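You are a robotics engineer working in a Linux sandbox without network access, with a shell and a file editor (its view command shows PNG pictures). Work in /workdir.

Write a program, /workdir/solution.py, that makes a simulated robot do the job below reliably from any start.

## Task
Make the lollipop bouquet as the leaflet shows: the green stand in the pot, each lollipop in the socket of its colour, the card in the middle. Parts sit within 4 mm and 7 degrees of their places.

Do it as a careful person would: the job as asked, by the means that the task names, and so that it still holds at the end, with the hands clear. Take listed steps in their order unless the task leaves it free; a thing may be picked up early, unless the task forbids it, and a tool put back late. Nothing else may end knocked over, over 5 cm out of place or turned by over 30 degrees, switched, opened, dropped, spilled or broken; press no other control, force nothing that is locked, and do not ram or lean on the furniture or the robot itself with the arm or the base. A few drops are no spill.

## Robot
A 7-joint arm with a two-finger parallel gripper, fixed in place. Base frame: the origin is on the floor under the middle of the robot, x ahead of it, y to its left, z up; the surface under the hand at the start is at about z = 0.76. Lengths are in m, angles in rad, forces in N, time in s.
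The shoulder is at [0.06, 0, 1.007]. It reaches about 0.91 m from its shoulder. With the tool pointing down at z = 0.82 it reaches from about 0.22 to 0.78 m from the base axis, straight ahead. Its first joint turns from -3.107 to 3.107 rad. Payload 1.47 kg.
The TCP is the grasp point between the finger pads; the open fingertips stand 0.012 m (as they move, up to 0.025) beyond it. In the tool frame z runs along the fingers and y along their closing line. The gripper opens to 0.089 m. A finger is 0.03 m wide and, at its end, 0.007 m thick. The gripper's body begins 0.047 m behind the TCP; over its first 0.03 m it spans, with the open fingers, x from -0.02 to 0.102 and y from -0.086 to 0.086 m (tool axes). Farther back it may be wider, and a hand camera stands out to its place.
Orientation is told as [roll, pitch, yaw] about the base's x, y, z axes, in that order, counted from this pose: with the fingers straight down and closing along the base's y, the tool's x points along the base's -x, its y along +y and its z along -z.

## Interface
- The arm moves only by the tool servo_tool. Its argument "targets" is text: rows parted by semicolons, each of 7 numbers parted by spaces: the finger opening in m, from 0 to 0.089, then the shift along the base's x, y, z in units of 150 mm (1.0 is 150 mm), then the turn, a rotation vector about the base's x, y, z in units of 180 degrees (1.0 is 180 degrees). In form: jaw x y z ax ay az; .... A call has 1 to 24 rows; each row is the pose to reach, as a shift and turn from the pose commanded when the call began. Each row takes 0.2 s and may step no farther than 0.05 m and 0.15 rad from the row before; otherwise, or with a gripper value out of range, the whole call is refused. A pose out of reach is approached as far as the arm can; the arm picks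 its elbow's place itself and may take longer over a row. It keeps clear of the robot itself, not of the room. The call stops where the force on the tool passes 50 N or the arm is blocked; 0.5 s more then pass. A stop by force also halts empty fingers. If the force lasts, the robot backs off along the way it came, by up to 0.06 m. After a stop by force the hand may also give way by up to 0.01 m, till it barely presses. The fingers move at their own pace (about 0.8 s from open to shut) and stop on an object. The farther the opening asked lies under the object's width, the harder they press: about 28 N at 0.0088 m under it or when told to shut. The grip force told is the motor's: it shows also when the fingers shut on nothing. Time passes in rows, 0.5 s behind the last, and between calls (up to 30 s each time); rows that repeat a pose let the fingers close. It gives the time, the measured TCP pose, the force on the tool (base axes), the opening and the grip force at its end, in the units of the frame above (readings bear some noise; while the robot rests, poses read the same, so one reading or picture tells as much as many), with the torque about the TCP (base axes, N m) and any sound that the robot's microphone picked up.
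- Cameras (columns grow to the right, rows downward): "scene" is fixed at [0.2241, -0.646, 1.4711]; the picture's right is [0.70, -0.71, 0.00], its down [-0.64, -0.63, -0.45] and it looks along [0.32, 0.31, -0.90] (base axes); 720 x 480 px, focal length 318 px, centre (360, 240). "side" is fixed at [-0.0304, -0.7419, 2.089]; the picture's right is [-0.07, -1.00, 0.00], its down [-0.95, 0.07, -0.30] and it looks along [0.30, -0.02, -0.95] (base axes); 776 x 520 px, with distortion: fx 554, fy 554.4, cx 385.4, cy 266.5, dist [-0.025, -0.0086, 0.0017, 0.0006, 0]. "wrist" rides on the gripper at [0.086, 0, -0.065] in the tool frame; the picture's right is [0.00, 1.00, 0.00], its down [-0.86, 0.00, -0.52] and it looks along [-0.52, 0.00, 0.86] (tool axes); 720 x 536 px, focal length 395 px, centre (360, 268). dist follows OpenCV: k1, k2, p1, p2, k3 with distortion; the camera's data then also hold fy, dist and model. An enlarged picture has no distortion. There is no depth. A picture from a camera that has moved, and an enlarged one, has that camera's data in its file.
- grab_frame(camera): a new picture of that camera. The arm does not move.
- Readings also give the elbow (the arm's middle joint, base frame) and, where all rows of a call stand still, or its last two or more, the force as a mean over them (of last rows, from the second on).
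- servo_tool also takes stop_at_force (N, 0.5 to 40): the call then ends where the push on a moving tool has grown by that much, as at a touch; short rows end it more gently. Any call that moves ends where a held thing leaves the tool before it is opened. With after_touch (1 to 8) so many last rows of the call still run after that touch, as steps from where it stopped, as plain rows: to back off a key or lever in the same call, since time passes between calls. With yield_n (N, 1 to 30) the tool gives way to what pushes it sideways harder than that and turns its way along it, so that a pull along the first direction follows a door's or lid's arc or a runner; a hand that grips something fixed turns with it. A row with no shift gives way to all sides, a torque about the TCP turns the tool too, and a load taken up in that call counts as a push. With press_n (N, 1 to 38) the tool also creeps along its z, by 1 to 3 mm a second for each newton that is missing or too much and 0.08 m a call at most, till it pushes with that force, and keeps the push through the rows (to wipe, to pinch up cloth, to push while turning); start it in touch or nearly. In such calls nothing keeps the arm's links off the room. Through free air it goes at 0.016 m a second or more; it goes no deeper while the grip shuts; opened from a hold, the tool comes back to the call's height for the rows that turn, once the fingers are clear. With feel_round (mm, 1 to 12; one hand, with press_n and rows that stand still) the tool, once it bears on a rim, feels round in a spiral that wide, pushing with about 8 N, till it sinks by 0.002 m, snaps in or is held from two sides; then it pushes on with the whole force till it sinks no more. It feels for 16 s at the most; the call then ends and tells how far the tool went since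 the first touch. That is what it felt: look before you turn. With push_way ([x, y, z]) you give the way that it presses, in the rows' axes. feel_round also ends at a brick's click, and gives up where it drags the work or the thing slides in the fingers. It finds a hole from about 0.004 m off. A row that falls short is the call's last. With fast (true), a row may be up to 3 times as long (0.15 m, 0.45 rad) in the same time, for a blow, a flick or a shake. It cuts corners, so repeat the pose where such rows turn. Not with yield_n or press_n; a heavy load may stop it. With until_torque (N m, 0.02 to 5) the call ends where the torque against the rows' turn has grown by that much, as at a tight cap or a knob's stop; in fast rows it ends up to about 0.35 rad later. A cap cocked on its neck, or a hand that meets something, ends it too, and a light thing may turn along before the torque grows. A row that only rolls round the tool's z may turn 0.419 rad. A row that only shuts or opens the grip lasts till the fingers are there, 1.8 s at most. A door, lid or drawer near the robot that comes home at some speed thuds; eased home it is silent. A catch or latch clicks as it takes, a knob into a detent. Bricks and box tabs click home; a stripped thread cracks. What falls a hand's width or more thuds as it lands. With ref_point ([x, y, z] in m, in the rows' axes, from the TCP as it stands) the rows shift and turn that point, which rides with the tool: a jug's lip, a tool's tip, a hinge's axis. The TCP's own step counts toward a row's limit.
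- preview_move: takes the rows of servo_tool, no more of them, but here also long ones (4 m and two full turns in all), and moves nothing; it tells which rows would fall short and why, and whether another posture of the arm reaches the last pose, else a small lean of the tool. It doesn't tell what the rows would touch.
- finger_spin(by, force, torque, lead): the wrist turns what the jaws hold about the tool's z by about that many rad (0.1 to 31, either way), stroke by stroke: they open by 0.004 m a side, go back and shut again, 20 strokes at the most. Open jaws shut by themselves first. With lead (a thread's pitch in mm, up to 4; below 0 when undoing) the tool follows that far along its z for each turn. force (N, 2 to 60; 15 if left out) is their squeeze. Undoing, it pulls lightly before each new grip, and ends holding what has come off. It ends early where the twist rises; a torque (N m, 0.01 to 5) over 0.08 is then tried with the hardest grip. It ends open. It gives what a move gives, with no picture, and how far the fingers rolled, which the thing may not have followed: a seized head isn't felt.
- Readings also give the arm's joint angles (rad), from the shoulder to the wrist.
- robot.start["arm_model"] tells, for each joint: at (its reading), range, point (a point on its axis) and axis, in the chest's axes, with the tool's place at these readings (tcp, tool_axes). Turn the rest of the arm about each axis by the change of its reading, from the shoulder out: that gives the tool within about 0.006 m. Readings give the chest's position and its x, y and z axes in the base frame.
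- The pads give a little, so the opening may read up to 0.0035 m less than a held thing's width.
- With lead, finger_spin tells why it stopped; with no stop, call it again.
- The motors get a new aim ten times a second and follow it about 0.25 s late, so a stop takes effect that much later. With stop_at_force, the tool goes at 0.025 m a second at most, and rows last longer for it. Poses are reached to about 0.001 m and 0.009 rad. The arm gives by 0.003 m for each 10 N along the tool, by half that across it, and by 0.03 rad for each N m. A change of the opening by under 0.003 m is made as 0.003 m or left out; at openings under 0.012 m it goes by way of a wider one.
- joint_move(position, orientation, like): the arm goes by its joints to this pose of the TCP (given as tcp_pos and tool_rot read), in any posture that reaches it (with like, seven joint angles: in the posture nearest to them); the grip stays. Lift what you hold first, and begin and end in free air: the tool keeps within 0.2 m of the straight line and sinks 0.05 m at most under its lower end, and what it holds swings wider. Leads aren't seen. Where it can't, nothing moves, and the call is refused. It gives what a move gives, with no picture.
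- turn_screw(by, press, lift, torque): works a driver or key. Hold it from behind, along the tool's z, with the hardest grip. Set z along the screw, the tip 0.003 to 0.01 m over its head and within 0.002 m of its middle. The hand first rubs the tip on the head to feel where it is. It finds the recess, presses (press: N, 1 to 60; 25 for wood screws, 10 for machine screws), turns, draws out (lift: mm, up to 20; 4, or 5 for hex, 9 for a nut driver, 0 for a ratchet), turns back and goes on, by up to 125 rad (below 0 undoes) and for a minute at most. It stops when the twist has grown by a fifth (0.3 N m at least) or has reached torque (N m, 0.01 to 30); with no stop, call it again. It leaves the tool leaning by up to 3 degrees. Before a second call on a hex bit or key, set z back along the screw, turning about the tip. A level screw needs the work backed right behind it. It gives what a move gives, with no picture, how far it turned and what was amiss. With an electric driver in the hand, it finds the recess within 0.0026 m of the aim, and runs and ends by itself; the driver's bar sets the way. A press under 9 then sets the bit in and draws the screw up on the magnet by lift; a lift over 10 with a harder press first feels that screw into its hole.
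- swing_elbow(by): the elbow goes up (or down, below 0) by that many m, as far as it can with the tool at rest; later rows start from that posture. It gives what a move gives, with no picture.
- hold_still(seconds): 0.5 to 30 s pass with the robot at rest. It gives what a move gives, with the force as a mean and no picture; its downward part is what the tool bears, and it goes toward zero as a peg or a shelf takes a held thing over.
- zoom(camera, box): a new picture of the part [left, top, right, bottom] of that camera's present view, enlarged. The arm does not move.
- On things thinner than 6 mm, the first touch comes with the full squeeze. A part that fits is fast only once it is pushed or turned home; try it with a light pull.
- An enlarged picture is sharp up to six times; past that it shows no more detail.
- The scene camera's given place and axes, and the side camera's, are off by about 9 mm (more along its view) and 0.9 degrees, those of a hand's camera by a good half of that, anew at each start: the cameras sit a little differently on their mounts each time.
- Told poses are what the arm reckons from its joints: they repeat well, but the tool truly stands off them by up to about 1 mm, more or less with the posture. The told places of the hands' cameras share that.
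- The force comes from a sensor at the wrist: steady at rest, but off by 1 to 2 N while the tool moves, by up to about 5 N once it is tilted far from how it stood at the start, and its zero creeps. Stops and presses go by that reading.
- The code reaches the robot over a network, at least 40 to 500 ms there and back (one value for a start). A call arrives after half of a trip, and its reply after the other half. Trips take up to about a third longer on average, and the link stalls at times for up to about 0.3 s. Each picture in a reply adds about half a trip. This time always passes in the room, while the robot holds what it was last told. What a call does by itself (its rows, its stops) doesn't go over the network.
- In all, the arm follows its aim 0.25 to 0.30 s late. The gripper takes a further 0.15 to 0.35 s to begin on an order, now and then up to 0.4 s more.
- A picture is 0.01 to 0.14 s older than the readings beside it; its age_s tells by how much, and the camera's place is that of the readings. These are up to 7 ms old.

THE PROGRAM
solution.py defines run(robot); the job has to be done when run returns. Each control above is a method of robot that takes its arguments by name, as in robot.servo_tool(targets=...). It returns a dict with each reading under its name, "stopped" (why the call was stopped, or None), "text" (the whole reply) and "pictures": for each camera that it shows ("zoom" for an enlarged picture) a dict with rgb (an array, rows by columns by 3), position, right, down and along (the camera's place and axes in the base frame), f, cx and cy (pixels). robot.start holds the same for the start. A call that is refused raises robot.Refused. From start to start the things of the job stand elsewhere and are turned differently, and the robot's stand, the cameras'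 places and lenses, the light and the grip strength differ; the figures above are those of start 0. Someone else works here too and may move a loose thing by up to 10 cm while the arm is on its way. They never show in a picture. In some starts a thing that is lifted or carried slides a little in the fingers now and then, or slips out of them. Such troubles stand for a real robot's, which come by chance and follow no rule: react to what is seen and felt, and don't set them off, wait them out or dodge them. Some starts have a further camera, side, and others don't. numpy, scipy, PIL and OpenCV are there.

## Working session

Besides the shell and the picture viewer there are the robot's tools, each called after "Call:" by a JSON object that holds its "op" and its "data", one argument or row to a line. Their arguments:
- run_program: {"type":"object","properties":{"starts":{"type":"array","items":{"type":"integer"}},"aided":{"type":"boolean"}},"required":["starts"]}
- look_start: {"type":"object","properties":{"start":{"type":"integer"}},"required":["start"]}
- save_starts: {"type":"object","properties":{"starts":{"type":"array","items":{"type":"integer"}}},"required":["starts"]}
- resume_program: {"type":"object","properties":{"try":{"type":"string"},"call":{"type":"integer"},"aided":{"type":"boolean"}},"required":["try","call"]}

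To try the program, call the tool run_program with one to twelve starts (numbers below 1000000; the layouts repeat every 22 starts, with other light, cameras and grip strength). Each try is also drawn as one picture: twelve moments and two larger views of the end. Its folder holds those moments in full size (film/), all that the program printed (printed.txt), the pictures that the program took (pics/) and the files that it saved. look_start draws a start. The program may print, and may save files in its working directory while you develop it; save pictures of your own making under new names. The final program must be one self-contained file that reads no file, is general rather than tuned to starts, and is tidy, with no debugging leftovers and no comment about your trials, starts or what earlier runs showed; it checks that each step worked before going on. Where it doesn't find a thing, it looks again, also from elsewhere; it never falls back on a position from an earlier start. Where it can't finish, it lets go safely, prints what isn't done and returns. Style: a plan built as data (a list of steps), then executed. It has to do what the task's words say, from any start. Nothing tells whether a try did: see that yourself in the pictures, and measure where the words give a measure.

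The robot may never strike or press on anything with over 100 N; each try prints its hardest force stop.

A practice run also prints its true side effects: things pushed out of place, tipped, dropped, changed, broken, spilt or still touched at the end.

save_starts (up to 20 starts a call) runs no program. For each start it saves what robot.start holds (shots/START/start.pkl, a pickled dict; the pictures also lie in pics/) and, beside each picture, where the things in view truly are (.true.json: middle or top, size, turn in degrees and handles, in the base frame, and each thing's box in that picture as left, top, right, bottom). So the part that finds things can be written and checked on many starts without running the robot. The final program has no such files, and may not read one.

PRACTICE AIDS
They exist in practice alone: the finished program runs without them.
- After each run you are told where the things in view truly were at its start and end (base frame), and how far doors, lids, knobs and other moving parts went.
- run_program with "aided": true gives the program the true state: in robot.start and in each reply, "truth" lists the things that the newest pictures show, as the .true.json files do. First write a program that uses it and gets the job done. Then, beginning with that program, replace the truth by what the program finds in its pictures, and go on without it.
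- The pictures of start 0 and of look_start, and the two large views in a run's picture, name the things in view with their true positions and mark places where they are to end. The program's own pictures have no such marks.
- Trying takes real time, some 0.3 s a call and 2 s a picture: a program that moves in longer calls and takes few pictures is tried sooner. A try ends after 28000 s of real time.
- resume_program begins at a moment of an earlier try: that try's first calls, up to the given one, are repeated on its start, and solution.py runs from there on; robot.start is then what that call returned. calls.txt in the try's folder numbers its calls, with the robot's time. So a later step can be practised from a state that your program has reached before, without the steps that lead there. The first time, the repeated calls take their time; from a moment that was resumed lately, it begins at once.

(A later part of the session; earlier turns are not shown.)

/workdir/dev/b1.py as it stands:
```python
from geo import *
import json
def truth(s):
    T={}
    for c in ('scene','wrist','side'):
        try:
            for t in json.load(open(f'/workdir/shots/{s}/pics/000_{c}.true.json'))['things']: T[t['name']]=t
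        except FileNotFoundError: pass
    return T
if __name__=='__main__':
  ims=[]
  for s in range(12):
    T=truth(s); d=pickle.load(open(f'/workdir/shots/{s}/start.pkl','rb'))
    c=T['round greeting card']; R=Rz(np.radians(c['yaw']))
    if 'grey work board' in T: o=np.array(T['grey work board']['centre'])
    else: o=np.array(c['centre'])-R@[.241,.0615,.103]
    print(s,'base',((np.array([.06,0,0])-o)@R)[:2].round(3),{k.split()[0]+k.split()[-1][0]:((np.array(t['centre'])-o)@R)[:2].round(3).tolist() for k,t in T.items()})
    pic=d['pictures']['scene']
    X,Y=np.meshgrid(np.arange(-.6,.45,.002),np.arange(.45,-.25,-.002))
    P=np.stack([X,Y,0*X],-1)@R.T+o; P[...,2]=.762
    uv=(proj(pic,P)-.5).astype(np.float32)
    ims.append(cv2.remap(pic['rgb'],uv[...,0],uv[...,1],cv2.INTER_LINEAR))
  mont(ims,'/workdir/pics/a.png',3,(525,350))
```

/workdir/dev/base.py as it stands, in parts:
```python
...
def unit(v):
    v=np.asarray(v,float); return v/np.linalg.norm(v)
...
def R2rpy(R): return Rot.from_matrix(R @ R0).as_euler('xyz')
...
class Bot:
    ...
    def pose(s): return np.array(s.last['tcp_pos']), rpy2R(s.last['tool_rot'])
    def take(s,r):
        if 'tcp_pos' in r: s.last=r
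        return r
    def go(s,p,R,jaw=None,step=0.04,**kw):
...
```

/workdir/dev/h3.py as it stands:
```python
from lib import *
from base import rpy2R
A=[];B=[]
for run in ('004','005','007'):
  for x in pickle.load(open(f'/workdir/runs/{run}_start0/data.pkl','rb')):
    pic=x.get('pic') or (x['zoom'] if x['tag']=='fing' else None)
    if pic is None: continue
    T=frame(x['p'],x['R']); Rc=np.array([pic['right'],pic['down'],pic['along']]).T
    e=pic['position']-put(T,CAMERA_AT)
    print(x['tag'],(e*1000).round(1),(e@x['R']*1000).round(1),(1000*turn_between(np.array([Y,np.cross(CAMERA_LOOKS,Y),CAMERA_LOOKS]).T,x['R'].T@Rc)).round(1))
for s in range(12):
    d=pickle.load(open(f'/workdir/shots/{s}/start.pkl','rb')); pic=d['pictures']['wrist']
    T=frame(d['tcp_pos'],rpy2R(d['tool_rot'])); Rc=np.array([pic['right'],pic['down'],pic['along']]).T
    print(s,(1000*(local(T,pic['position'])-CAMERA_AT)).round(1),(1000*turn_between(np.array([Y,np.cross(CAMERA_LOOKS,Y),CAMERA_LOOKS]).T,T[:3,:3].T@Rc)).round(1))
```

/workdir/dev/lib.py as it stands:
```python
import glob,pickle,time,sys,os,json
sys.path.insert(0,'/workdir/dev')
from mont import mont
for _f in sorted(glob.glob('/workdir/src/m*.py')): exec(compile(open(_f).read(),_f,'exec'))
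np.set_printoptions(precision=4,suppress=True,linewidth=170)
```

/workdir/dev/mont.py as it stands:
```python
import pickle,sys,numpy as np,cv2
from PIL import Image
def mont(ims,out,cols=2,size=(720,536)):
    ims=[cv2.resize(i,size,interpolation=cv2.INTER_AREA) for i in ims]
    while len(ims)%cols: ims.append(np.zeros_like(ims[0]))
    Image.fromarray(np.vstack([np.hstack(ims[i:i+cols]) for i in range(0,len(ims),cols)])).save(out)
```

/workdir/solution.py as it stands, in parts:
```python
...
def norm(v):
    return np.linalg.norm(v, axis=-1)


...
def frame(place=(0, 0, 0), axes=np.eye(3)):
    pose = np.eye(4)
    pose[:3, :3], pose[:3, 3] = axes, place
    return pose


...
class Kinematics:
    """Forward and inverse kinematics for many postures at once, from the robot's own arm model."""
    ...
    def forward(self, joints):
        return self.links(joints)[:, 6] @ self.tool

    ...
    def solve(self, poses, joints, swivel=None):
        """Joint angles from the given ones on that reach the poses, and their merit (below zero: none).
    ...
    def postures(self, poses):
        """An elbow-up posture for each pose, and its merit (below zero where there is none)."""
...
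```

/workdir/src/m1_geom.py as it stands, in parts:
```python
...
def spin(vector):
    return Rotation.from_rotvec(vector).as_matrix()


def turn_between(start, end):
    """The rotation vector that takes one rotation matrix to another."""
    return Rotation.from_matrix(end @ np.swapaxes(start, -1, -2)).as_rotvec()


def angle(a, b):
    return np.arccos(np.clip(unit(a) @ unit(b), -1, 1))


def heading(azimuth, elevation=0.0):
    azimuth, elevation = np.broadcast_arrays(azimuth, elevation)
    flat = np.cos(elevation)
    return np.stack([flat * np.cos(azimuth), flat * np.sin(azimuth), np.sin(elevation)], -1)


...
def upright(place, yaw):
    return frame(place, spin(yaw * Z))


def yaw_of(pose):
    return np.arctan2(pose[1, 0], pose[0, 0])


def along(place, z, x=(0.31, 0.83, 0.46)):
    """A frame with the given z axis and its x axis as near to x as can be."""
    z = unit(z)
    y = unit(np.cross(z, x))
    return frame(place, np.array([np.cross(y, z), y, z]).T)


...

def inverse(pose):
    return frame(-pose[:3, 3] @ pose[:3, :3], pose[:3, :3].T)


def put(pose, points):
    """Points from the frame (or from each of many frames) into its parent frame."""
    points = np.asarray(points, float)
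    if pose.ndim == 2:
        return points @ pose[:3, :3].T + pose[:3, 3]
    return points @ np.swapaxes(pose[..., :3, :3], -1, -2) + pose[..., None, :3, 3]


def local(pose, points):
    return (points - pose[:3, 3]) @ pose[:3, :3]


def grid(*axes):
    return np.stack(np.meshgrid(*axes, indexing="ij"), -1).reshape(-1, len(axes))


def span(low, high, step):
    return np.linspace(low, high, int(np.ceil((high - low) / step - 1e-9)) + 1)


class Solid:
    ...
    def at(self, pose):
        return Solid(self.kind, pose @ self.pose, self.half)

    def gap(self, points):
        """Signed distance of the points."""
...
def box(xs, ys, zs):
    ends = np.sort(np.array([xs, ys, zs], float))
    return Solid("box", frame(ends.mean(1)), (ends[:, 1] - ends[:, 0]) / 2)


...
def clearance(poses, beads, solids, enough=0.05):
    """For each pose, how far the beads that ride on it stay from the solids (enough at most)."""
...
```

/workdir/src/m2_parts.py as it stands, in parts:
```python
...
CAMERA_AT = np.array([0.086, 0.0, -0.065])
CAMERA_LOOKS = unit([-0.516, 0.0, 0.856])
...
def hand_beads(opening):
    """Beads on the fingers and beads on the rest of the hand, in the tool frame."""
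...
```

View /workdir/pics/b.png

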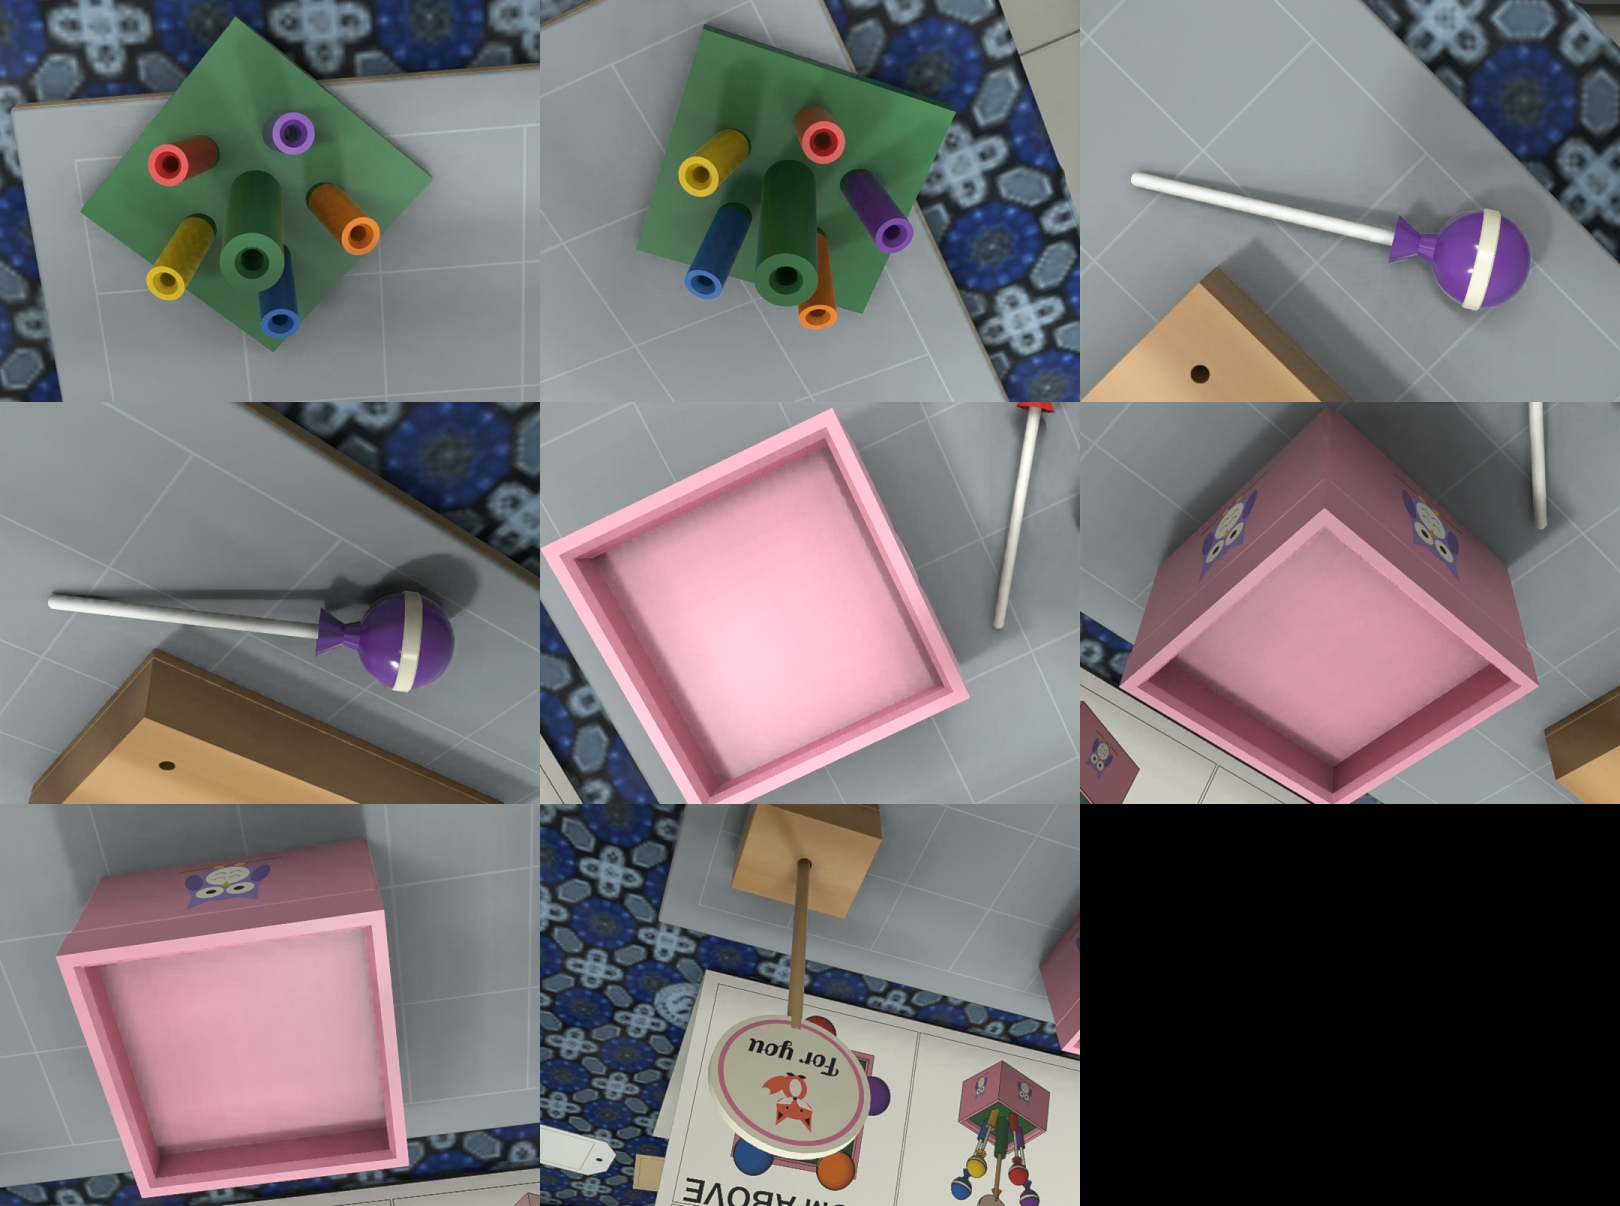

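View /workdir/pics/a.png

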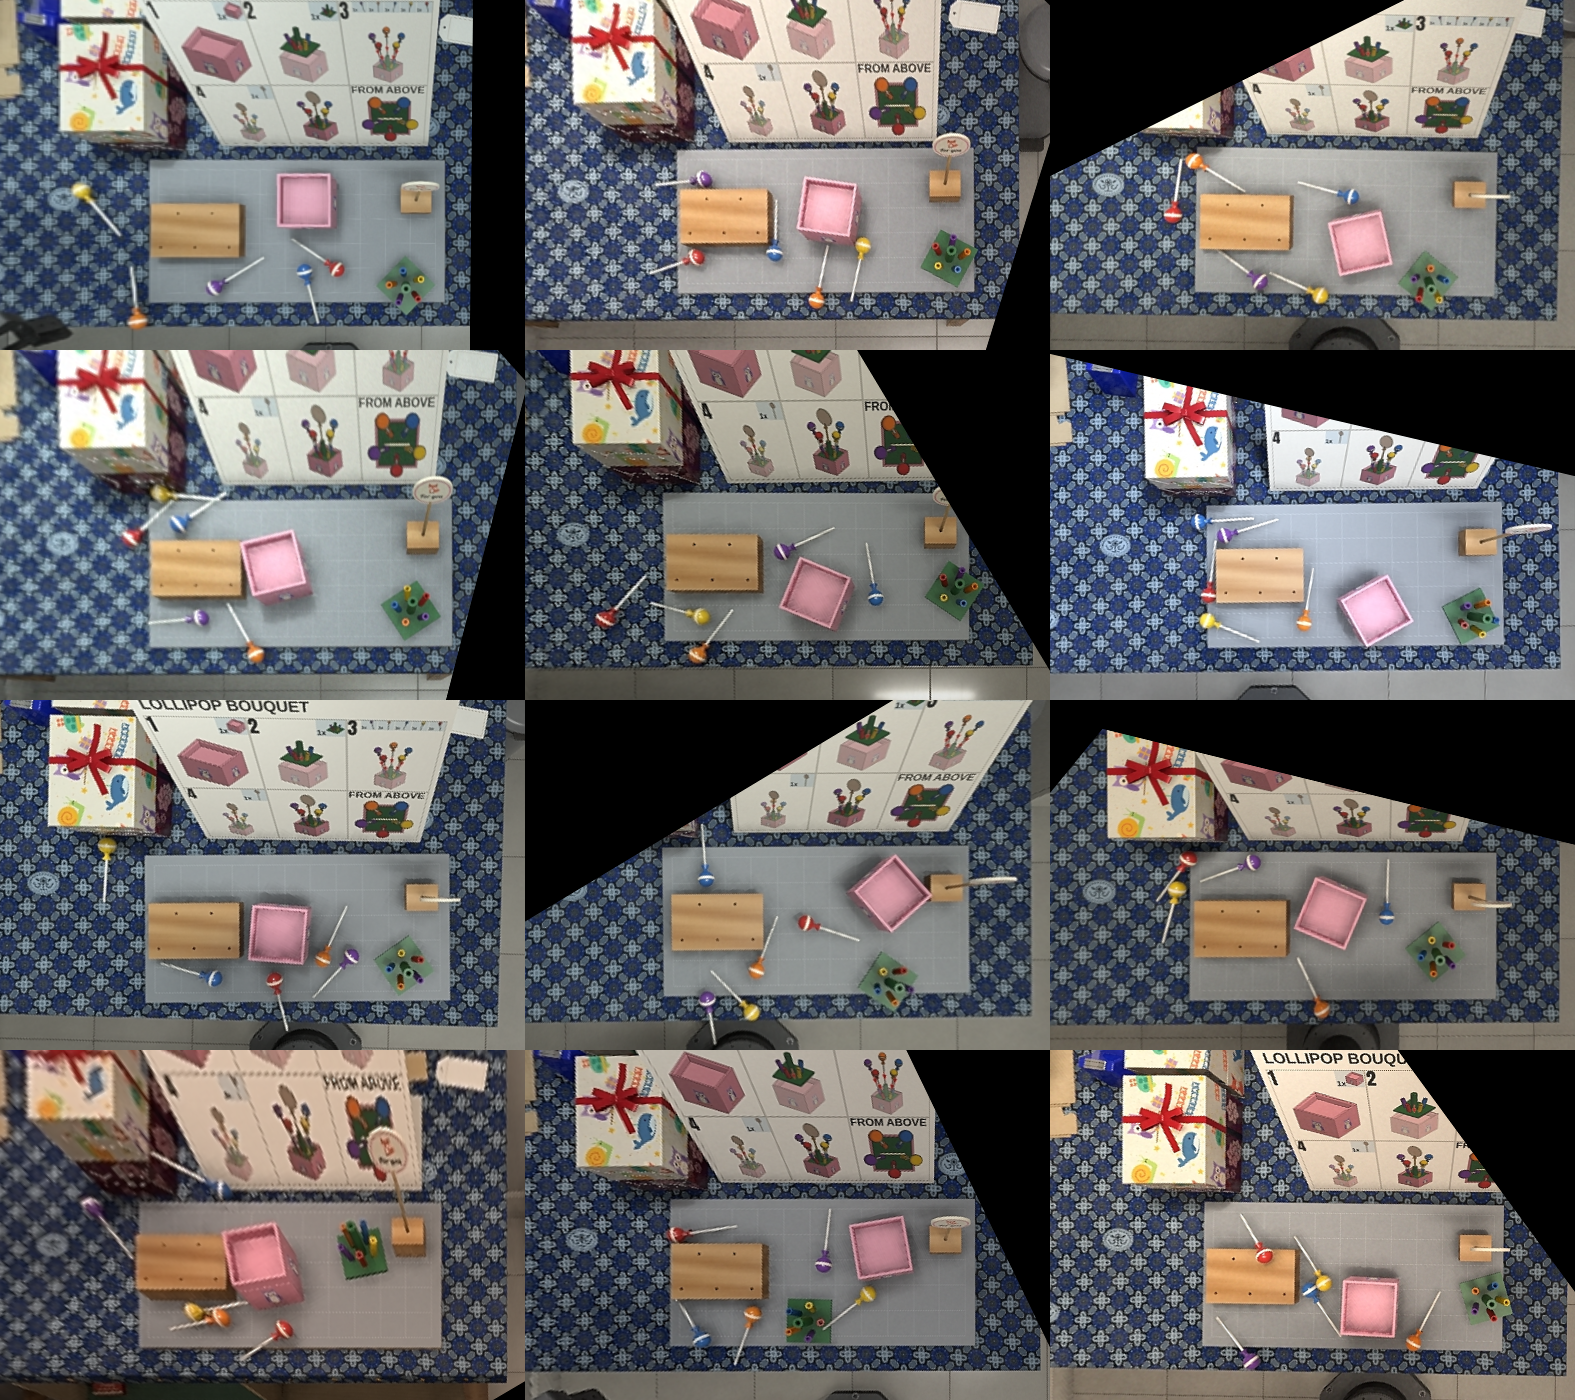

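```bash
cd /workdir; cat > dev/p5.py <<'E'
def run(robot):
    b=Bot(robot); data=[]
    def snap(tag,box=None):
        p,R=b.pose(); pic=robot.grab_frame(camera='wrist')['pictures']['wrist']
        data.append(dict(tag=tag,p=p,R=R,pic=pic,w=b.last['width'],q=b.last['joint angles']))
        print(tag,p.round(4),b.last['width'],b.last['grip_force'],b.last['contact_force'],b.last['stopped'])
    pic=robot.start['pictures']['wrist']
    Rc=np.array([pic['right'],pic['down'],pic['along']]).T
    eye=np.array(pic['position'])+Rc@np.array([5.9,-2.6,10])*1e-3; Rc=Rc@Rot.from_rotvec(np.array([7.8,4.3,-3.5])*1e-3).as_matrix()
    def hit(u,v,z):
        d=Rc@[(u-360)/395,(v-268)/395,1]; return eye+d*(z-eye[2])/d[2]
    head=hit(292,139,.784); tip=hit(176,111,.771); print(head,tip,np.linalg.norm(head-tip))
    f=tip-head; f[2]=0; f=unit(f); up=np.array([0,0,1.])
    t=np.radians(42); z=f*np.sin(t)-up*np.cos(t); x=f*np.cos(t)+up*np.sin(t); R=np.array([x,np.cross(z,x),z]).T
    p=head-R@[-.006,0,.015]
    low=min((p+R@[a,0,.025])[2] for a in(-.016,.016)); print('low',low); p[2]+=max(0,.7715-low)
    kin=Kinematics(robot.start); q,m=kin.postures(frame(p+.1*up,R)); print(q,m)
    b.take(robot.joint_move(position=list(p+.1*up),orientation=list(R2rpy(R)),like=list(q[0])))
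    b.go(p+.08*up,R,jaw=.05); snap('hover')
    b.go(p+.01*up,R); b.go(p,R,stop_at_force=6,step=.004); snap('down')
    b.take(robot.servo_tool(targets='0.018 0 0 0 0 0 0')); b.jaw=.018; snap('shut')
    b.go(p+.12*up,R,step=.02); snap('up')
    b.take(robot.hold_still(seconds=5)); snap('wait')
    R2=Rot.from_rotvec(np.cross(f,-up)*1.2).as_matrix()@R
    b.go(p+.2*up,R); b.go(p+.2*up,R2); snap('turned')
    d=R2@R.T@unit(tip-head); print(d)
    # press the tip on the board to see how it pivots and slides
    p2=np.array([.36,-.45,.769+.112*abs(d[2])+.02]); b.go(p2+.05*up,R2); b.go(p2,R2); snap('over')
    r=b.go(p2+.05*d,R2,stop_at_force=3,step=.003); snap('touch'); print(r['text'])
    r=b.go(b.pose()[0]+.006*d,R2,stop_at_force=8,step=.002); snap('press')
    b.go(p2+.05*up,R2); snap('after')
    pickle.dump(data,open('data.pkl','wb'))
E
cat dev/base.py src/m*.py dev/p5.py > solution.py
```

```text
(no output)
```

Call:
{"op": "run_program", "data": {
  "starts": [0],
  "aided": true
}}

```text
start 0: the program ran to its end; ended at 31 s after 24 calls; force stops 0; side effects: pop purple is still touched; picture: runs/008_start0/film.png
truly, at the start (base frame, m): pink flower pot middle [0.416, -0.587, 0.802], turned -45.0 degrees; green stand middle [0.166, -0.605, 0.801], turned -89.0 degrees; red lollipop middle [0.333, -0.521, 0.778], turned -78.0 degrees; yellow lollipop middle [0.713, -0.273, 0.769], turned 78.0 degrees; blue lollipop middle [0.289, -0.457, 0.775], turned 57.0 degrees; orange lollipop middle [0.535, -0.2, 0.769], turned -118.0 degrees; purple lollipop middle [0.422, -0.38, 0.778], turned 168.0 degrees; round greeting card middle [0.273, -0.741, 0.867], turned -135.0 degrees; lollipop holder middle [0.534, -0.392, 0.784],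 turned -135.0 degrees; grey work board middle [0.4, -0.527, 0.764], turned -135.0 degrees
truly, at the end (base frame, m): pink flower pot middle [0.416, -0.587, 0.802], turned -45.0 degrees; green stand middle [0.166, -0.605, 0.801], turned -89.0 degrees; red lollipop middle [0.333, -0.521, 0.778], turned -78.0 degrees; yellow lollipop middle [0.713, -0.273, 0.769], turned 78.0 degrees; blue lollipop middle [0.289, -0.457, 0.775], turned 57.0 degrees; orange lollipop middle [0.535, -0.2, 0.769], turned -118.0 degrees; purple lollipop middle [0.359, -0.446, 0.889], turned 169.0 degrees; round greeting card middle [0.273, -0.741, 0.867], turned -135.0 degrees; grey work board middle [0.4, -0.527, 0.764], turned -135.0 degrees; lollipop holder middle [0.534, -0.392, 0.784], turned -135.0 degrees; card holder middle [0.272, -0.739, 0.784], turned -135.0 degrees; leaflet middle [0.552, -0.757, 0.893], turned -135.0 degrees; gift with a red bow middle [0.79, -0.497, 0.859], turned -134.0 degrees
[ 0.43322522 -0.33405929  0.784     ] [ 0.41130592 -0.44184035  0.771     ] 0.11075293648098118
low 0.7698772456816375
[[-0.43639391  0.10077623 -0.05080697  2.2548921  -1.0169033   0.84838154
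   2.01407782]] [0.5451079]
hover [ 0.4346 -0.329   0.8809] 0.05 0.1 [1.2, -0.2, -0.2] None
down [ 0.4345 -0.3286  0.8009] 0.05 0.1 [1.0, -0.1, 0.1] None
shut [ 0.4344 -0.3285  0.801 ] 0.0305 27.8 [0.7, -0.1, 0.3] None
up [ 0.435  -0.3284  0.9205] 0.0305 27.9 [1.1, -0.2, -0.5] None
wait [ 0.4347 -0.3286  0.9201] 0.0305 28.0 [0.9, 0.0, -0.3] None
turned [ 0.4347 -0.3295  1.0009] 0.0305 27.4 [0.0, -0.3, -0.3] None
[-0.04991235 -0.24542775 -0.96812911]
over [ 0.3603 -0.4502  0.8973] 0.0305 28.0 [-0.2, -0.1, -0.2] None
touch [ 0.3595 -0.4533  0.8885] 0.0305 28.1 [-0.2, 0.3, 0.5] stopped in row 6: the force on the tool changed by as much as was asked; the commanded pose now lies on the row's line, as far along as the tool got
time: 26.9
tcp_pos: [0.3595, -0.4533, 0.8885]
tool_rot: [0.007, -0.468, 1.361]
contact_force: [-0.2, 0.3, 0.5]
wrist_torque: [0.02, 0.07, 0.01]
width: 0.0305
grip_force: 28.1
joint angles: [-0.915, 0.644, -0.278, 1.379, 0.421, 1.552, 0.511]
elbow: [0.181, -0.1801, 1.2111]
joints allow a turn about the tool's z of: [2.793, -3.84]
chest position: [0.0001, -0.0, 1.0069]
chest axes: [[1.0, 0.0, 0.0], [0.0, 1.0, 0.0], [0.0, 0.0, 1.0]]
stopped in row 6: the force on the tool changed by as much as was asked; the commanded pose now lies on the row's line, as far along as the tool got
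press [ 0.3599 -0.4535  0.8885] 0.0305 28.4 [-0.5, 0.0, 2.1] stopped in row 3: the force on the tool changed by as much as was asked; the commanded pose now lies on the row's line, as far along as the tool got
after [ 0.36   -0.449   0.9473] 0.0305 27.8 [0.1, 0.0, 0.0] None
```

```bash
cd /workdir; cat > /tmp/v.py <<'E'
import sys; sys.path.insert(0,'/workdir/dev')
from lib import *
d=pickle.load(open('/workdir/runs/008_start0/data.pkl','rb'))
print([x['tag'] for x in d])
mont([d[i]['pic']['rgb'] for i in (0,1,2,3,4,5,7,8,9)],'/workdir/pics/b.png',3,(540,402))
E
python /tmp/v.py
```

```text
['hover', 'down', 'shut', 'up', 'wait', 'turned', 'over', 'touch', 'press', 'after']
```

View /workdir/pics/b.png

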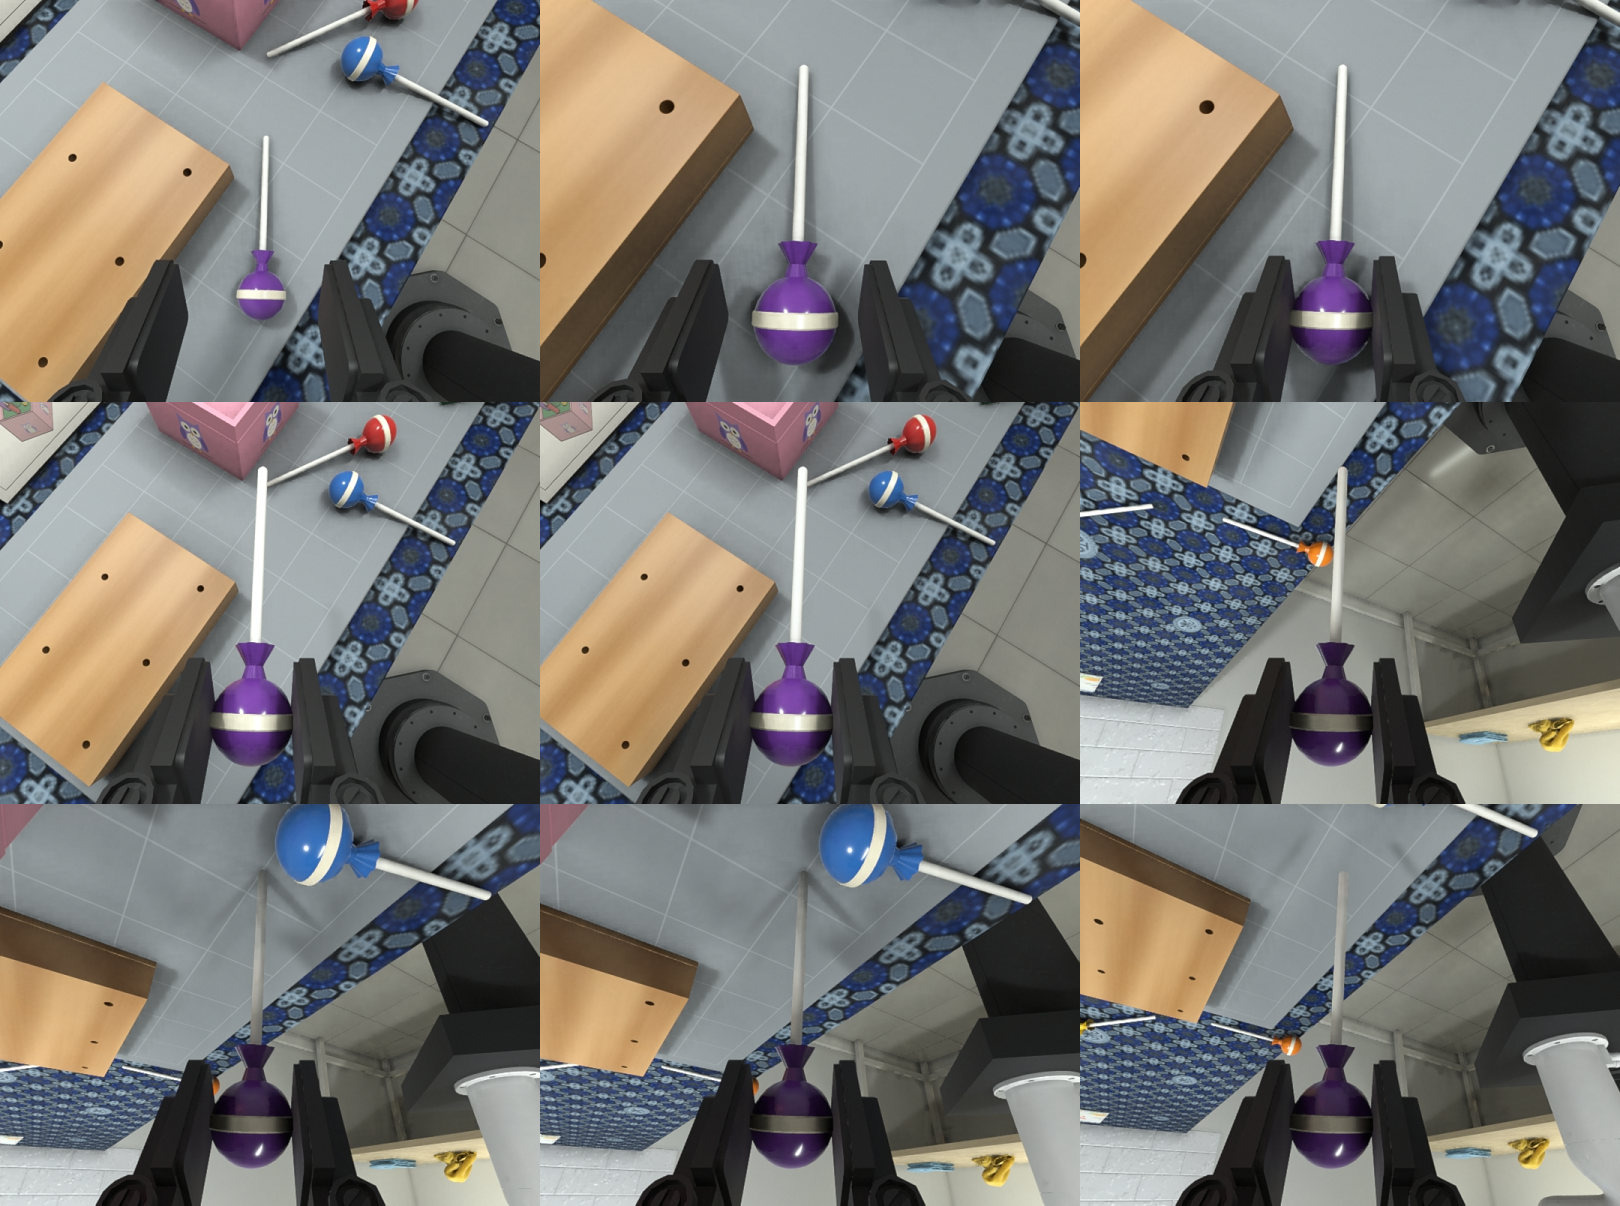

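```bash
cd /workdir; python dev/h3.py | tail -22; python - <<'E'
import pickle,numpy as np
for s in range(12):
    d=pickle.load(open(f'/workdir/shots/{s}/start.pkl','rb'))
    print(s,{k:(p['rgb'].shape[:2],round(p['f'],1),round(p['cx'],1),round(p['cy'],1),[x for x in p if x not in('rgb','position','right','down','along','f','cx','cy')]) for k,p in d['pictures'].items()},np.round(d['tcp_pos'],2),np.round(d['tool_rot'],2),np.round(d['chest position'],3))
E
```

```text
pot [2.3 0.2 0.4] [-2.2 -0.8 -0.2] [ 0.8  1.6 -0.6]
pot [ 1.5  0.1 -0.2] [-0.8  1.2  0.3] [ 1.6 -0.3 -0.6]
card [ 1.4 -0.1  0.2] [-1.1  0.9  0.2] [ 2.4 -1.3 -1.2]
card [1.8 0.3 0.8] [-1.7  1.1 -0.4] [ 3.  -2.9 -0.5]
card [ 1.7  0.1 -0.6] [-0.4  1.7  0.7] [ 1.3 -2.7  0.9]
leaf [ 1.9 -0.  -0.5] [-1.1  1.3  0.9] [ 2.3 -1.5 -0.5]
fing [ 2.3 -0.2  0.1] [ 0.9 -1.4  1.5] [-0.3 -0.8 -1.1]
fing [ 2.3 -0.1  0.1] [ 0.9 -1.5  1.5] [-0.3 -0.8 -1.1]
fing [ 2.3 -0.   0.1] [ 0.9 -1.6  1.4] [-0.3 -0.8 -1.1]
fing [ 2.3 -0.1  0.1] [ 0.9 -1.5  1.5] [-0.3 -0.8 -1.1]
0 [-1.6 -0.1  0.2] [ 1.2 -0.1  0.3]
1 [-1.3  0.2  0.2] [ 0.2  0.1 -1.7]
2 [-1.4 -1.2  0.3] [ 0.8 -2.2  1.2]
3 [0.3 1.7 0.1] [-0.1 -0.3  1.3]
4 [ 1.5 -1.3  0.3] [ 0.1 -2.1 -0.1]
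5 [1.8 0.4 0. ] [ 0.4 -0.6 -0.1]
6 [1.6 0.1 0.5] [ 1.9 -0.4  0.1]
7 [-0.5 -1.4  0.3] [ 1.  -1.6  0.3]
8 [ 0.6 -1.5  0.1] [ 0.3 -1.4  0.3]
9 [0.3 1.7 0.6] [-0.6 -0.6 -0.2]
10 [-0.5  1.8  0.4] [-1.8 -1.8 -0.3]
11 [0.5 1.9 0.1] [-0.4  0.4 -1.7]
0 {'scene': ((480, 720), 318.0, 360.0, 240.0, ['age_s']), 'wrist': ((536, 720), 395.0, 360.0, 268.0, ['age_s']), 'side': ((520, 776), 554.0, 385.4, 266.5, ['fy', 'dist', 'model', 'age_s'])} [ 0.43 -0.28  1.11] [0. 0. 0.] [ 0.    -0.     1.007]
1 {'scene': ((480, 720), 323.4, 360.0, 240.0, ['age_s']), 'wrist': ((536, 720), 395.0, 360.0, 268.0, ['age_s']), 'side': ((520, 776), 543.9, 385.4, 266.5, ['fy', 'dist', 'model', 'age_s'])} [ 0.38 -0.11  1.13] [-0.  0.  0.] [-0.    -0.     1.007]
2 {'scene': ((480, 720), 294.7, 360.0, 240.0, ['age_s']), 'wrist': ((536, 720), 395.0, 360.0, 268.0, ['age_s']), 'side': ((520, 776), 479.8, 385.4, 266.5, ['fy', 'dist', 'model', 'age_s'])} [ 0.26 -0.35  1.06] [-0.  0.  0.] [-0.    -0.     1.007]
3 {'scene': ((480, 720), 281.9, 360.0, 240.0, ['age_s']), 'wrist': ((536, 720), 395.0, 360.0, 268.0, ['age_s']), 'side': ((520, 776), 548.9, 385.4, 266.5, ['fy', 'dist', 'model', 'age_s'])} [ 0.39 -0.02  1.12] [0. 0. 0.] [-0.    -0.     1.007]
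4 {'scene': ((480, 720), 255.7, 360.0, 240.0, ['age_s']), 'wrist': ((536, 720), 395.0, 360.0, 268.0, ['age_s']), 'side': ((520, 776), 407.4, 385.4, 266.5, ['fy', 'dist', 'model', 'age_s'])} [ 0.39 -0.04  1.05] [0. 0. 0.] [0.    0.    1.007]
5 {'scene': ((480, 720), 268.5, 360.0, 240.0, ['age_s']), 'wrist': ((536, 720), 395.0, 360.0, 268.0, ['age_s']), 'side': ((520, 776), 447.1, 385.4, 266.5, ['fy', 'dist', 'model', 'age_s'])} [ 0.17 -0.38  1.07] [0. 0. 0.] [-0.     0.     1.007]
6 {'scene': ((480, 720), 289.4, 360.0, 240.0, ['age_s']), 'wrist': ((536, 720), 395.0, 360.0, 268.0, ['age_s']), 'side': ((520, 776), 568.1, 385.4, 266.5, ['fy', 'dist', 'model', 'age_s'])} [ 0.26 -0.43  1.07] [0. 0. 0.] [-0.    -0.     1.007]
7 {'scene': ((480, 720), 246.0, 360.0, 240.0, ['age_s']), 'wrist': ((536, 720), 395.0, 360.0, 268.0, ['age_s']), 'side': ((520, 776), 568.5, 385.4, 266.5, ['fy', 'dist', 'model', 'age_s'])} [-0.   -0.37  1.13] [-0.  0.  0.] [0.    0.    1.007]
8 {'scene': ((480, 720), 335.3, 360.0, 240.0, ['age_s']), 'wrist': ((536, 720), 395.0, 360.0, 268.0, ['age_s']), 'side': ((520, 776), 488.9, 385.4, 266.5, ['fy', 'dist', 'model', 'age_s'])} [ 0.08 -0.46  1.06] [0. 0. 0.] [ 0.    -0.     1.007]
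9 {'scene': ((480, 720), 303.5, 360.0, 240.0, ['age_s']), 'wrist': ((536, 720), 395.0, 360.0, 268.0, ['age_s']), 'side': ((520, 776), 383.7, 385.4, 266.5, ['fy', 'dist', 'model', 'age_s'])} [0.4  0.23 1.15] [0. 0. 0.] [ 0.    -0.     1.007]
10 {'scene': ((480, 720), 291.5, 360.0, 240.0, ['age_s']), 'wrist': ((536, 720), 395.0, 360.0, 268.0, ['age_s']), 'side': ((520, 776), 556.5, 385.4, 266.5, ['fy', 'dist', 'model', 'age_s'])} [ 0.4  -0.24  1.06] [ 0.  0. -0.] [-0.     0.     1.007]
11 {'scene': ((480, 720), 343.7, 360.0, 240.0, ['age_s']), 'wrist': ((536, 720), 395.0, 360.0, 268.0, ['age_s']), 'side': ((520, 776), 517.4, 385.4, 266.5, ['fy', 'dist', 'model', 'age_s'])} [ 0.19 -0.43  1.06] [0. 0. 0.] [-0.     0.     1.007]
```

```bash
cd /workdir; cat > src/m4_view.py <<'E'


# ---------------------------------------------------------------- pictures

NOMINAL_MOUNT = along(CAMERA_AT, CAMERA_LOOKS, Y)


class View:
    """A picture and the camera that took it."""

    def __init__(self, picture, offset=0.0):
        axes = np.array([picture[name] for name in ("right", "down", "along")]).T
        self.told = frame(np.array(picture["position"]) - offset, Rotation.from_matrix(axes).as_matrix())
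        self.pose = self.told
        self.tool = self.told @ inverse(NOMINAL_MOUNT)
        self.rgb = picture["rgb"]
        self.gain = np.ones(3, np.float32)
        self.focal = picture["f"]
        self.centre = np.array([picture["cx"], picture["cy"]]) - 0.5
        self.size = np.array(self.rgb.shape[1::-1])
        self.opening = None

    @property
    def eye(self):
        return self.pose[:3, 3]

    @cached_property
    def smooth(self):
        return cv2.GaussianBlur(self.rgb.astype(np.float32), (0, 0), 0.8)

    def project(self, points, pose=None):
        p = local(self.pose if pose is None else pose, points)
        return p[..., :2] / np.maximum(p[..., 2:], 1e-3) * self.focal + self.centre

    def scale(self, points):
        """Pixels for each metre at these points."""
        return self.focal / np.maximum(local(self.pose, points)[..., 2], 1e-3)

    def rays(self, pixels):
        flat = (np.asarray(pixels) - self.centre) / self.focal
        return unit(np.concatenate([flat, np.ones_like(flat[..., :1])], -1) @ self.pose[:3, :3].T)

    def shows(self, pixels, border=3):
        return ((pixels > border) & (pixels < self.size - 1 - border)).all(-1)


def sample(image, pixels):
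    """The image's values at these pixels, interpolated."""
    flat = np.asarray(pixels, np.float32).reshape(-1, 2)
    count = len(flat)
    flat = np.pad(flat, ((0, 256 - count % 256), (0, 0))).reshape(-1, 256, 2)
    values = cv2.remap(image, np.clip(flat, -9, 9000), None, cv2.INTER_LINEAR, borderMode=cv2.BORDER_REPLICATE)
    return values.reshape(-1, *image.shape[2:])[:count].reshape(*np.shape(pixels)[:-1], *image.shape[2:])


def ramp(value, low, high):
    return np.clip((value - low) / (high - low), 0, 1)
E
cat > src/m6_find.py <<'E'


# ---------------------------------------------------------------- finding things

def spot_board(views, shoulder):
    """The work board's rough pose and a score: a plain oblong in patterned blue cloth, wood at its left end."""
    cell, cells = 0.008, 300
    steps = (np.arange(cells) - cells // 2) * cell
    plane = grid(steps, steps, [BOARD_TOP]).reshape(cells, cells, 3)
    total, weight = np.zeros((cells, cells, 2)), np.full((cells, cells, 1), 1e-3)
    for view in views:
        red, _, blue = np.moveaxis(cv2.GaussianBlur(view.smooth, (0, 0), 1.5) + 4, -1, 0)
        blueness = (blue - red) / (blue + red)
        clues = np.dstack([2 * ramp(blueness, 0.08, 0.25) - 1, ramp(-blueness, 0.12, 0.25)])
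        pixels = view.project(plane)
        shown = (view.shows(pixels) & (view.scale(plane) < 2000))[..., None]
        total += sample(clues, pixels) * shown
        weight += shown
    cloth, wood = np.moveaxis(total / weight, -1, 0).astype(np.float32)
    patch = grid(steps[105:196], steps[105:196], [0]).reshape(91, 91, 3)
    best = -1, None
    for yaw in np.radians(np.arange(0, 360, 2.0)):
        spots = patch @ spin(yaw * Z)
        beyond = (np.abs(spots[..., :2]) - BOARD.half[:2]).max(-1)
        masks = [(beyond > 0) & (beyond < 0.035), (beyond < 0) & (beyond > -0.035), beyond < 0,
                 HOLDER.gap(spots + 0.01 * Z) < 0]
        ring, edge, inside, holder = (np.float32(mask / mask.sum()) for mask in masks)
        score = (cv2.filter2D(cloth, -1, ring - (edge + inside) / 2) + cv2.filter2D(wood, -1, holder - inside)) / 3
        score[(plane - shoulder) @ heading(yaw + np.pi / 2) < 0.1] = -1
        if score.max() > best[0]:
            best = score.max(), upright(plane.reshape(-1, 3)[score.argmax()], yaw)
    return best
E
cat >> src/m2_parts.py <<'E'


# ---------------------------------------------------------------- the workplace, in the board's frame

BOARD_TOP = 0.769
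BOARD = box((-0.300, 0.300), (-0.145, 0.145), (-0.009, 0))
HOLDER = box((-0.275, -0.105), (-0.052, 0.052), (0, 0.030))
E
cat > /tmp/v.py <<'E'
import sys; sys.path.insert(0,'/workdir/dev')
from b1 import truth
from lib import *
for s in range(12):
    d=pickle.load(open(f'/workdir/shots/{s}/start.pkl','rb')); T=truth(s)
    c=T['round greeting card']; R=spin(Z*np.radians(c['yaw']))
    o=np.array(T['grey work board']['centre']) if 'grey work board' in T else np.array(c['centre'])-R@[.241,.0615,.103]
    out=[]
    for cams in (['scene'],['side'],['scene','side','wrist']):
        t=time.time(); sc,P=spot_board([View(d['pictures'][k]) for k in cams],np.array([.06,0,1]))
        out.append((round(float(sc),2),((P[:2,3]-o[:2])*1000).round().tolist(),round(float((np.degrees(yaw_of(P))-c['yaw']+180)%360-180))))
    print(s,out,round(time.time()-t,1))
E
python /tmp/v.py
```

```text
0 [(0.61, [-8.0, 15.0], -1), (0.6, [-16.0, -1.0], -1), (0.55, [-8.0, 7.0], -1)] 1.4
1 [(0.46, [10.0, -6.0], 1), (0.45, [2.0, 18.0], -1), (0.42, [2.0, 2.0], -1)] 1.4
2 [(0.49, [8.0, -1.0], -1), (0.43, [8.0, -9.0], -1), (0.43, [8.0, -1.0], -1)] 1.4
3 [(0.56, [4.0, 2.0], -1), (0.49, [-4.0, 2.0], 1), (0.49, [-4.0, 2.0], -1)] 1.5
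4 [(0.49, [25.0, 7.0], -1), (0.42, [-7.0, 7.0], -1), (0.37, [1.0, -1.0], -1)] 1.5
5 [(0.55, [-2.0, -3.0], 1), (0.61, [-10.0, -3.0], -1), (0.55, [-2.0, -3.0], 1)] 1.5
6 [(0.58, [-2.0, 9.0], 1), (0.5, [6.0, 1.0], -1), (0.5, [6.0, 1.0], -1)] 1.5
7 [(0.52, [18.0, 10.0], -1), (0.55, [-6.0, -6.0], 1), (0.46, [2.0, 2.0], -1)] 1.5
8 [(0.45, [12.0, 11.0], 1), (0.49, [4.0, 11.0], -1), (0.43, [4.0, 11.0], -1)] 1.5
9 [(0.33, [-15.0, 5.0], -1), (0.48, [1.0, -3.0], 1), (0.43, [-7.0, 5.0], -1)] 1.5
10 [(0.54, [8.0, 7.0], -1), (0.49, [8.0, 23.0], -1), (0.48, [8.0, 7.0], -1)] 1.5
11 [(0.42, [-3.0, -5.0], -1), (0.5, [13.0, 11.0], -1), (0.42, [5.0, 3.0], -1)] 1.4
```

```bash
cd /workdir; cat > src/m7_arm.py <<'E'


# ---------------------------------------------------------------- moving the arm

POINTING_DOWN = np.diag([-1.0, 1.0, -1.0])
NO_LOAD = np.zeros((0, 4))


class Trouble(Exception):
    """A step did not work out."""


class Arm:
    """The arm with its gripper and hand camera."""

    def __init__(self, robot):
        self.robot = robot
        self.kinematics = Kinematics(robot.start)
        self.note(robot.start)
        self.jaw = min(self.width, WIDE_OPEN)
        self.offset = robot.start["pictures"]["wrist"]["position"] - put(self.pose, CAMERA_AT)

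    def note(self, reply):
        """Takes in the readings of a reply and tells why the call was stopped, if it was."""
        self.pose = frame(reply["tcp_pos"], Rotation.from_euler("xyz", reply["tool_rot"]).as_matrix() @ POINTING_DOWN)
        self.joints = np.array(reply["joint angles"])
        self.force = np.array(reply["contact_force"])
        self.width = reply["width"]
        return reply.get("stopped")

    def follow(self, poses, **options):
        rows = [[self.jaw, *(pose[:3, 3] - self.pose[:3, 3]) / 0.15,
                 *turn_between(self.pose[:3, :3], pose[:3, :3]) / np.pi] for pose in poses]
        targets = "; ".join(" ".join(f"{number:.6f}" for number in row) for row in rows)
        return self.note(self.robot.servo_tool(targets=targets, **options))

    def move(self, goal, step=0.025, **options):
        """Goes straight to the pose and tells why it stopped short, if it did."""
        poses = between(self.pose, goal, step, 0.1)[1:]
        while len(poses) > 22:
            stopped, poses = self.follow(poses[:22], **options), poses[22:]
            if stopped:
                return stopped
        return self.follow([*poses, goal], **options)

    def glide(self, goal, step=0.025):
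        if self.move(goal, step):
            raise Trouble("a move was stopped")

    def grip(self, jaw):
        self.jaw = min(jaw, WIDE_OPEN)
        self.follow([self.pose])

    def picture(self, around=None, least=180):
        """A new picture of the hand camera: all of it, or enlarged so that it just takes in some points."""
        if around is None:
            picture = self.robot.grab_frame(camera="wrist")["pictures"]["wrist"]
        else:
            whole = View(self.robot.start["pictures"]["wrist"])
            pixels = whole.project(around, self.pose @ NOMINAL_MOUNT)
            low, high = np.clip([pixels.min(0) - 40, pixels.max(0) + 40], 0, whole.size)
            size = whole.size * min(1, max(*(high - low) / whole.size, least / whole.size[0]))
            corner = np.clip((low + high - size) / 2, 0, whole.size - size)
            window = [int(edge) for edge in (*corner, *(corner + size))]
            picture = self.robot.zoom(camera="wrist", box=window)["pictures"]["zoom"]
        view = View(picture, self.offset)
        view.opening = self.width
        self.pose = view.tool
        return view

    def room(self, joints, solids, load=NO_LOAD):
        """How far arm, hand and load stay from the solids in each posture."""
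        poses = self.kinematics.forward(joints)
        blades, body = hand_beads(round(self.width, 3))
        return np.minimum(clearance(poses, np.vstack([blades[::5], body, load]), solids),
                          self.kinematics.clearance(joints, solids))

    def route(self, posture, solids, load):
        """Postures that lead to the given one with the TCP near the straight line, or above it."""
        ends = np.array([self.joints, posture])
        places = self.kinematics.forward(ends)[:, :3, 3]
        wanted = min(0.03, self.room(ends, solids, load).min() - 0.002)
        shares = span(0, 1, 1.3 / max(np.abs(ends[1] - ends[0]).max(), 0.1))[:, None]
        best = -1.0, None
        for lift, inward in itertools.product((0, 0.05, 0.1, 0.17, 0.25), (0, 0.12, 0.25)):
            plain = ends[0] + shares * (ends[1] - ends[0])
            poses = self.kinematics.forward(plain)
            poses[:, :3, 3] = places[0] + shares * (places[1] - places[0]) + lift * Z
            poses[:, :2, 3] *= 1 - inward
            joints, merit = self.kinematics.solve(poses, plain)
            stops = [ends[0], *joints[(merit > 0) & (np.abs(joints[:, None] - ends).max(2).min(1) > 0.02)], ends[1]]
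            path = np.vstack([np.linspace(a, b, 2 + int(np.abs(b - a).max() / 0.05))
                              for a, b in zip(stops, stops[1:])])
            room = self.room(path, solids, load).min()
            if room > best[0]:
                best = room, stops[1:]
            if room >= wanted:
                break
        if best[0] < min(wanted, 0.008):
            raise Trouble("there is no free way")
        return best[1]

    def jump(self, pose, posture, halvings=2):
        """One move by the joints; where the robot refuses it, two shorter ones."""
        rpy = Rotation.from_matrix(pose[:3, :3] @ POINTING_DOWN).as_euler("xyz")
        try:
            reply = self.robot.joint_move(position=pose[:3, 3].tolist(), orientation=rpy.tolist(),
                                          like=posture.tolist())
        except self.robot.Refused as refusal:
            log("refused", refusal)
            if not halvings:
                raise Trouble("the robot refuses the move") from refusal
            middle = (self.joints + posture) / 2
            self.jump(self.kinematics.forward(middle)[0], middle, halvings - 1)
            return self.jump(pose, posture, halvings - 1)
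        if self.note(reply):
            raise Trouble("a move was stopped")
        log("jump off by", np.abs(self.joints - posture).max().round(2), (self.joints - posture).round(2) if np.abs(self.joints - posture).max() > .1 else "")

    def travel(self, posture, solids, load=NO_LOAD):
        """Goes to the posture through free air."""
        for stop in self.route(posture, solids, load):
            self.jump(self.kinematics.forward(stop)[0], stop)

    def face(self, target, distance, side, solids, load=NO_LOAD):
        """Brings the camera to look at the target, as nearly from the given side as it can."""
        outward = np.arctan2(*(target - self.kinematics.shoulder)[1::-1])
        sides = np.vstack([unit(side), Z, heading(*grid(np.radians(range(0, 360, 30)), [1.3, 1.05, 0.8]).T)])
        options = [(2 * angle(way, side) + 0.25 * abs(roll) + 4 * farther, way, roll, farther) for way in sides
                   for roll in (0, 0.7, -0.7, 1.4, -1.4) for farther in (0, 0.08)]
        options.sort(key=lambda option: option[0])
        for first in range(0, len(options), 30):
            batch = options[first:first + 30]
            cameras = np.array([along(target + (distance + farther) * way, -way, np.cross(heading(outward + roll), way))
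                                for _, way, roll, farther in batch])
            joints, merit = self.kinematics.postures(cameras @ inverse(NOMINAL_MOUNT))
            good = (merit > 0.08) & (self.room(joints, solids, load) > 0.03)
            if good.any():
                return self.travel(joints[good.argmax()], solids, load)
        raise Trouble("there is no place to look from")
E
python - <<'E'
p='/workdir/src/m1_geom.py'; s=open(p).read()
s=s.replace('''def inverse(pose):''','''def between(start, end, step, turn):
    """Poses from start to end on the straight way, at most a step and a turn apart."""
    shift, vector = end[:3, 3] - start[:3, 3], turn_between(start[:3, :3], end[:3, :3])
    shares = span(0, 1, 1 / max(norm(shift) / step, norm(vector) / turn, 1))
    return np.array([frame(start[:3, 3] + share * shift, spin(share * vector) @ start[:3, :3]) for share in shares])


def inverse(pose):''')
open(p,'w').write(s)
E
cat > dev/devlog.py <<'E'


import pickle, time
def log(*a):
    print(*a)
E
cat > dev/p6.py <<'E'


def run(robot):
    arm = Arm(robot)
    score, board = spot_board([View(p) for p in robot.start['pictures'].values()], arm.kinematics.shoulder)
    solids = [s.at(board) for s in (box((-1, .4), (-.2, 1), (-.05, 0)), box((-.4, .3), (.17, .4), (0, .27)), box((-.4, .3), (-.15, .15), (0, .07)), box((.2, .28), (.05, .07), (0, .2)))]
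    arm.grip(WIDE_OPEN)
    views = []
    for eye, target in [((-.33, -.16), (-.30, 0)), ((-.30, .09), (-.28, 0)), ((-.06, .09), (-.06, -.02)), ((.2, .07), (.14, -.02)), ((.19, -.2), (.16, 0)), ((-.07, -.2), (-.06, 0))]:
        eye, target = put(board, [[*eye, .38], [*target, 0]])
        arm.face(target, norm(eye - target), eye - target, solids)
        pic = robot.grab_frame(camera='wrist')['pictures']['wrist']
        views.append(dict(pic=pic, w=arm.width, q=arm.joints, pose=arm.pose))
        print(local(board, pic['position']).round(2), arm.joints.round(1))
    pickle.dump(dict(views=views, board=board, offset=arm.offset, start=robot.start), open('data.pkl', 'wb'))
E
cat src/m*.py dev/devlog.py dev/p6.py > solution.py; python -c "
exec(open('/workdir/solution.py').read())
print(NOMINAL_MOUNT)"
```

```text
[[ 0.         -0.85643175 -0.51626026  0.086     ]
 [ 1.          0.          0.          0.        ]
 [ 0.         -0.51626026  0.85643175 -0.065     ]
 [ 0.          0.          0.          1.        ]]
```

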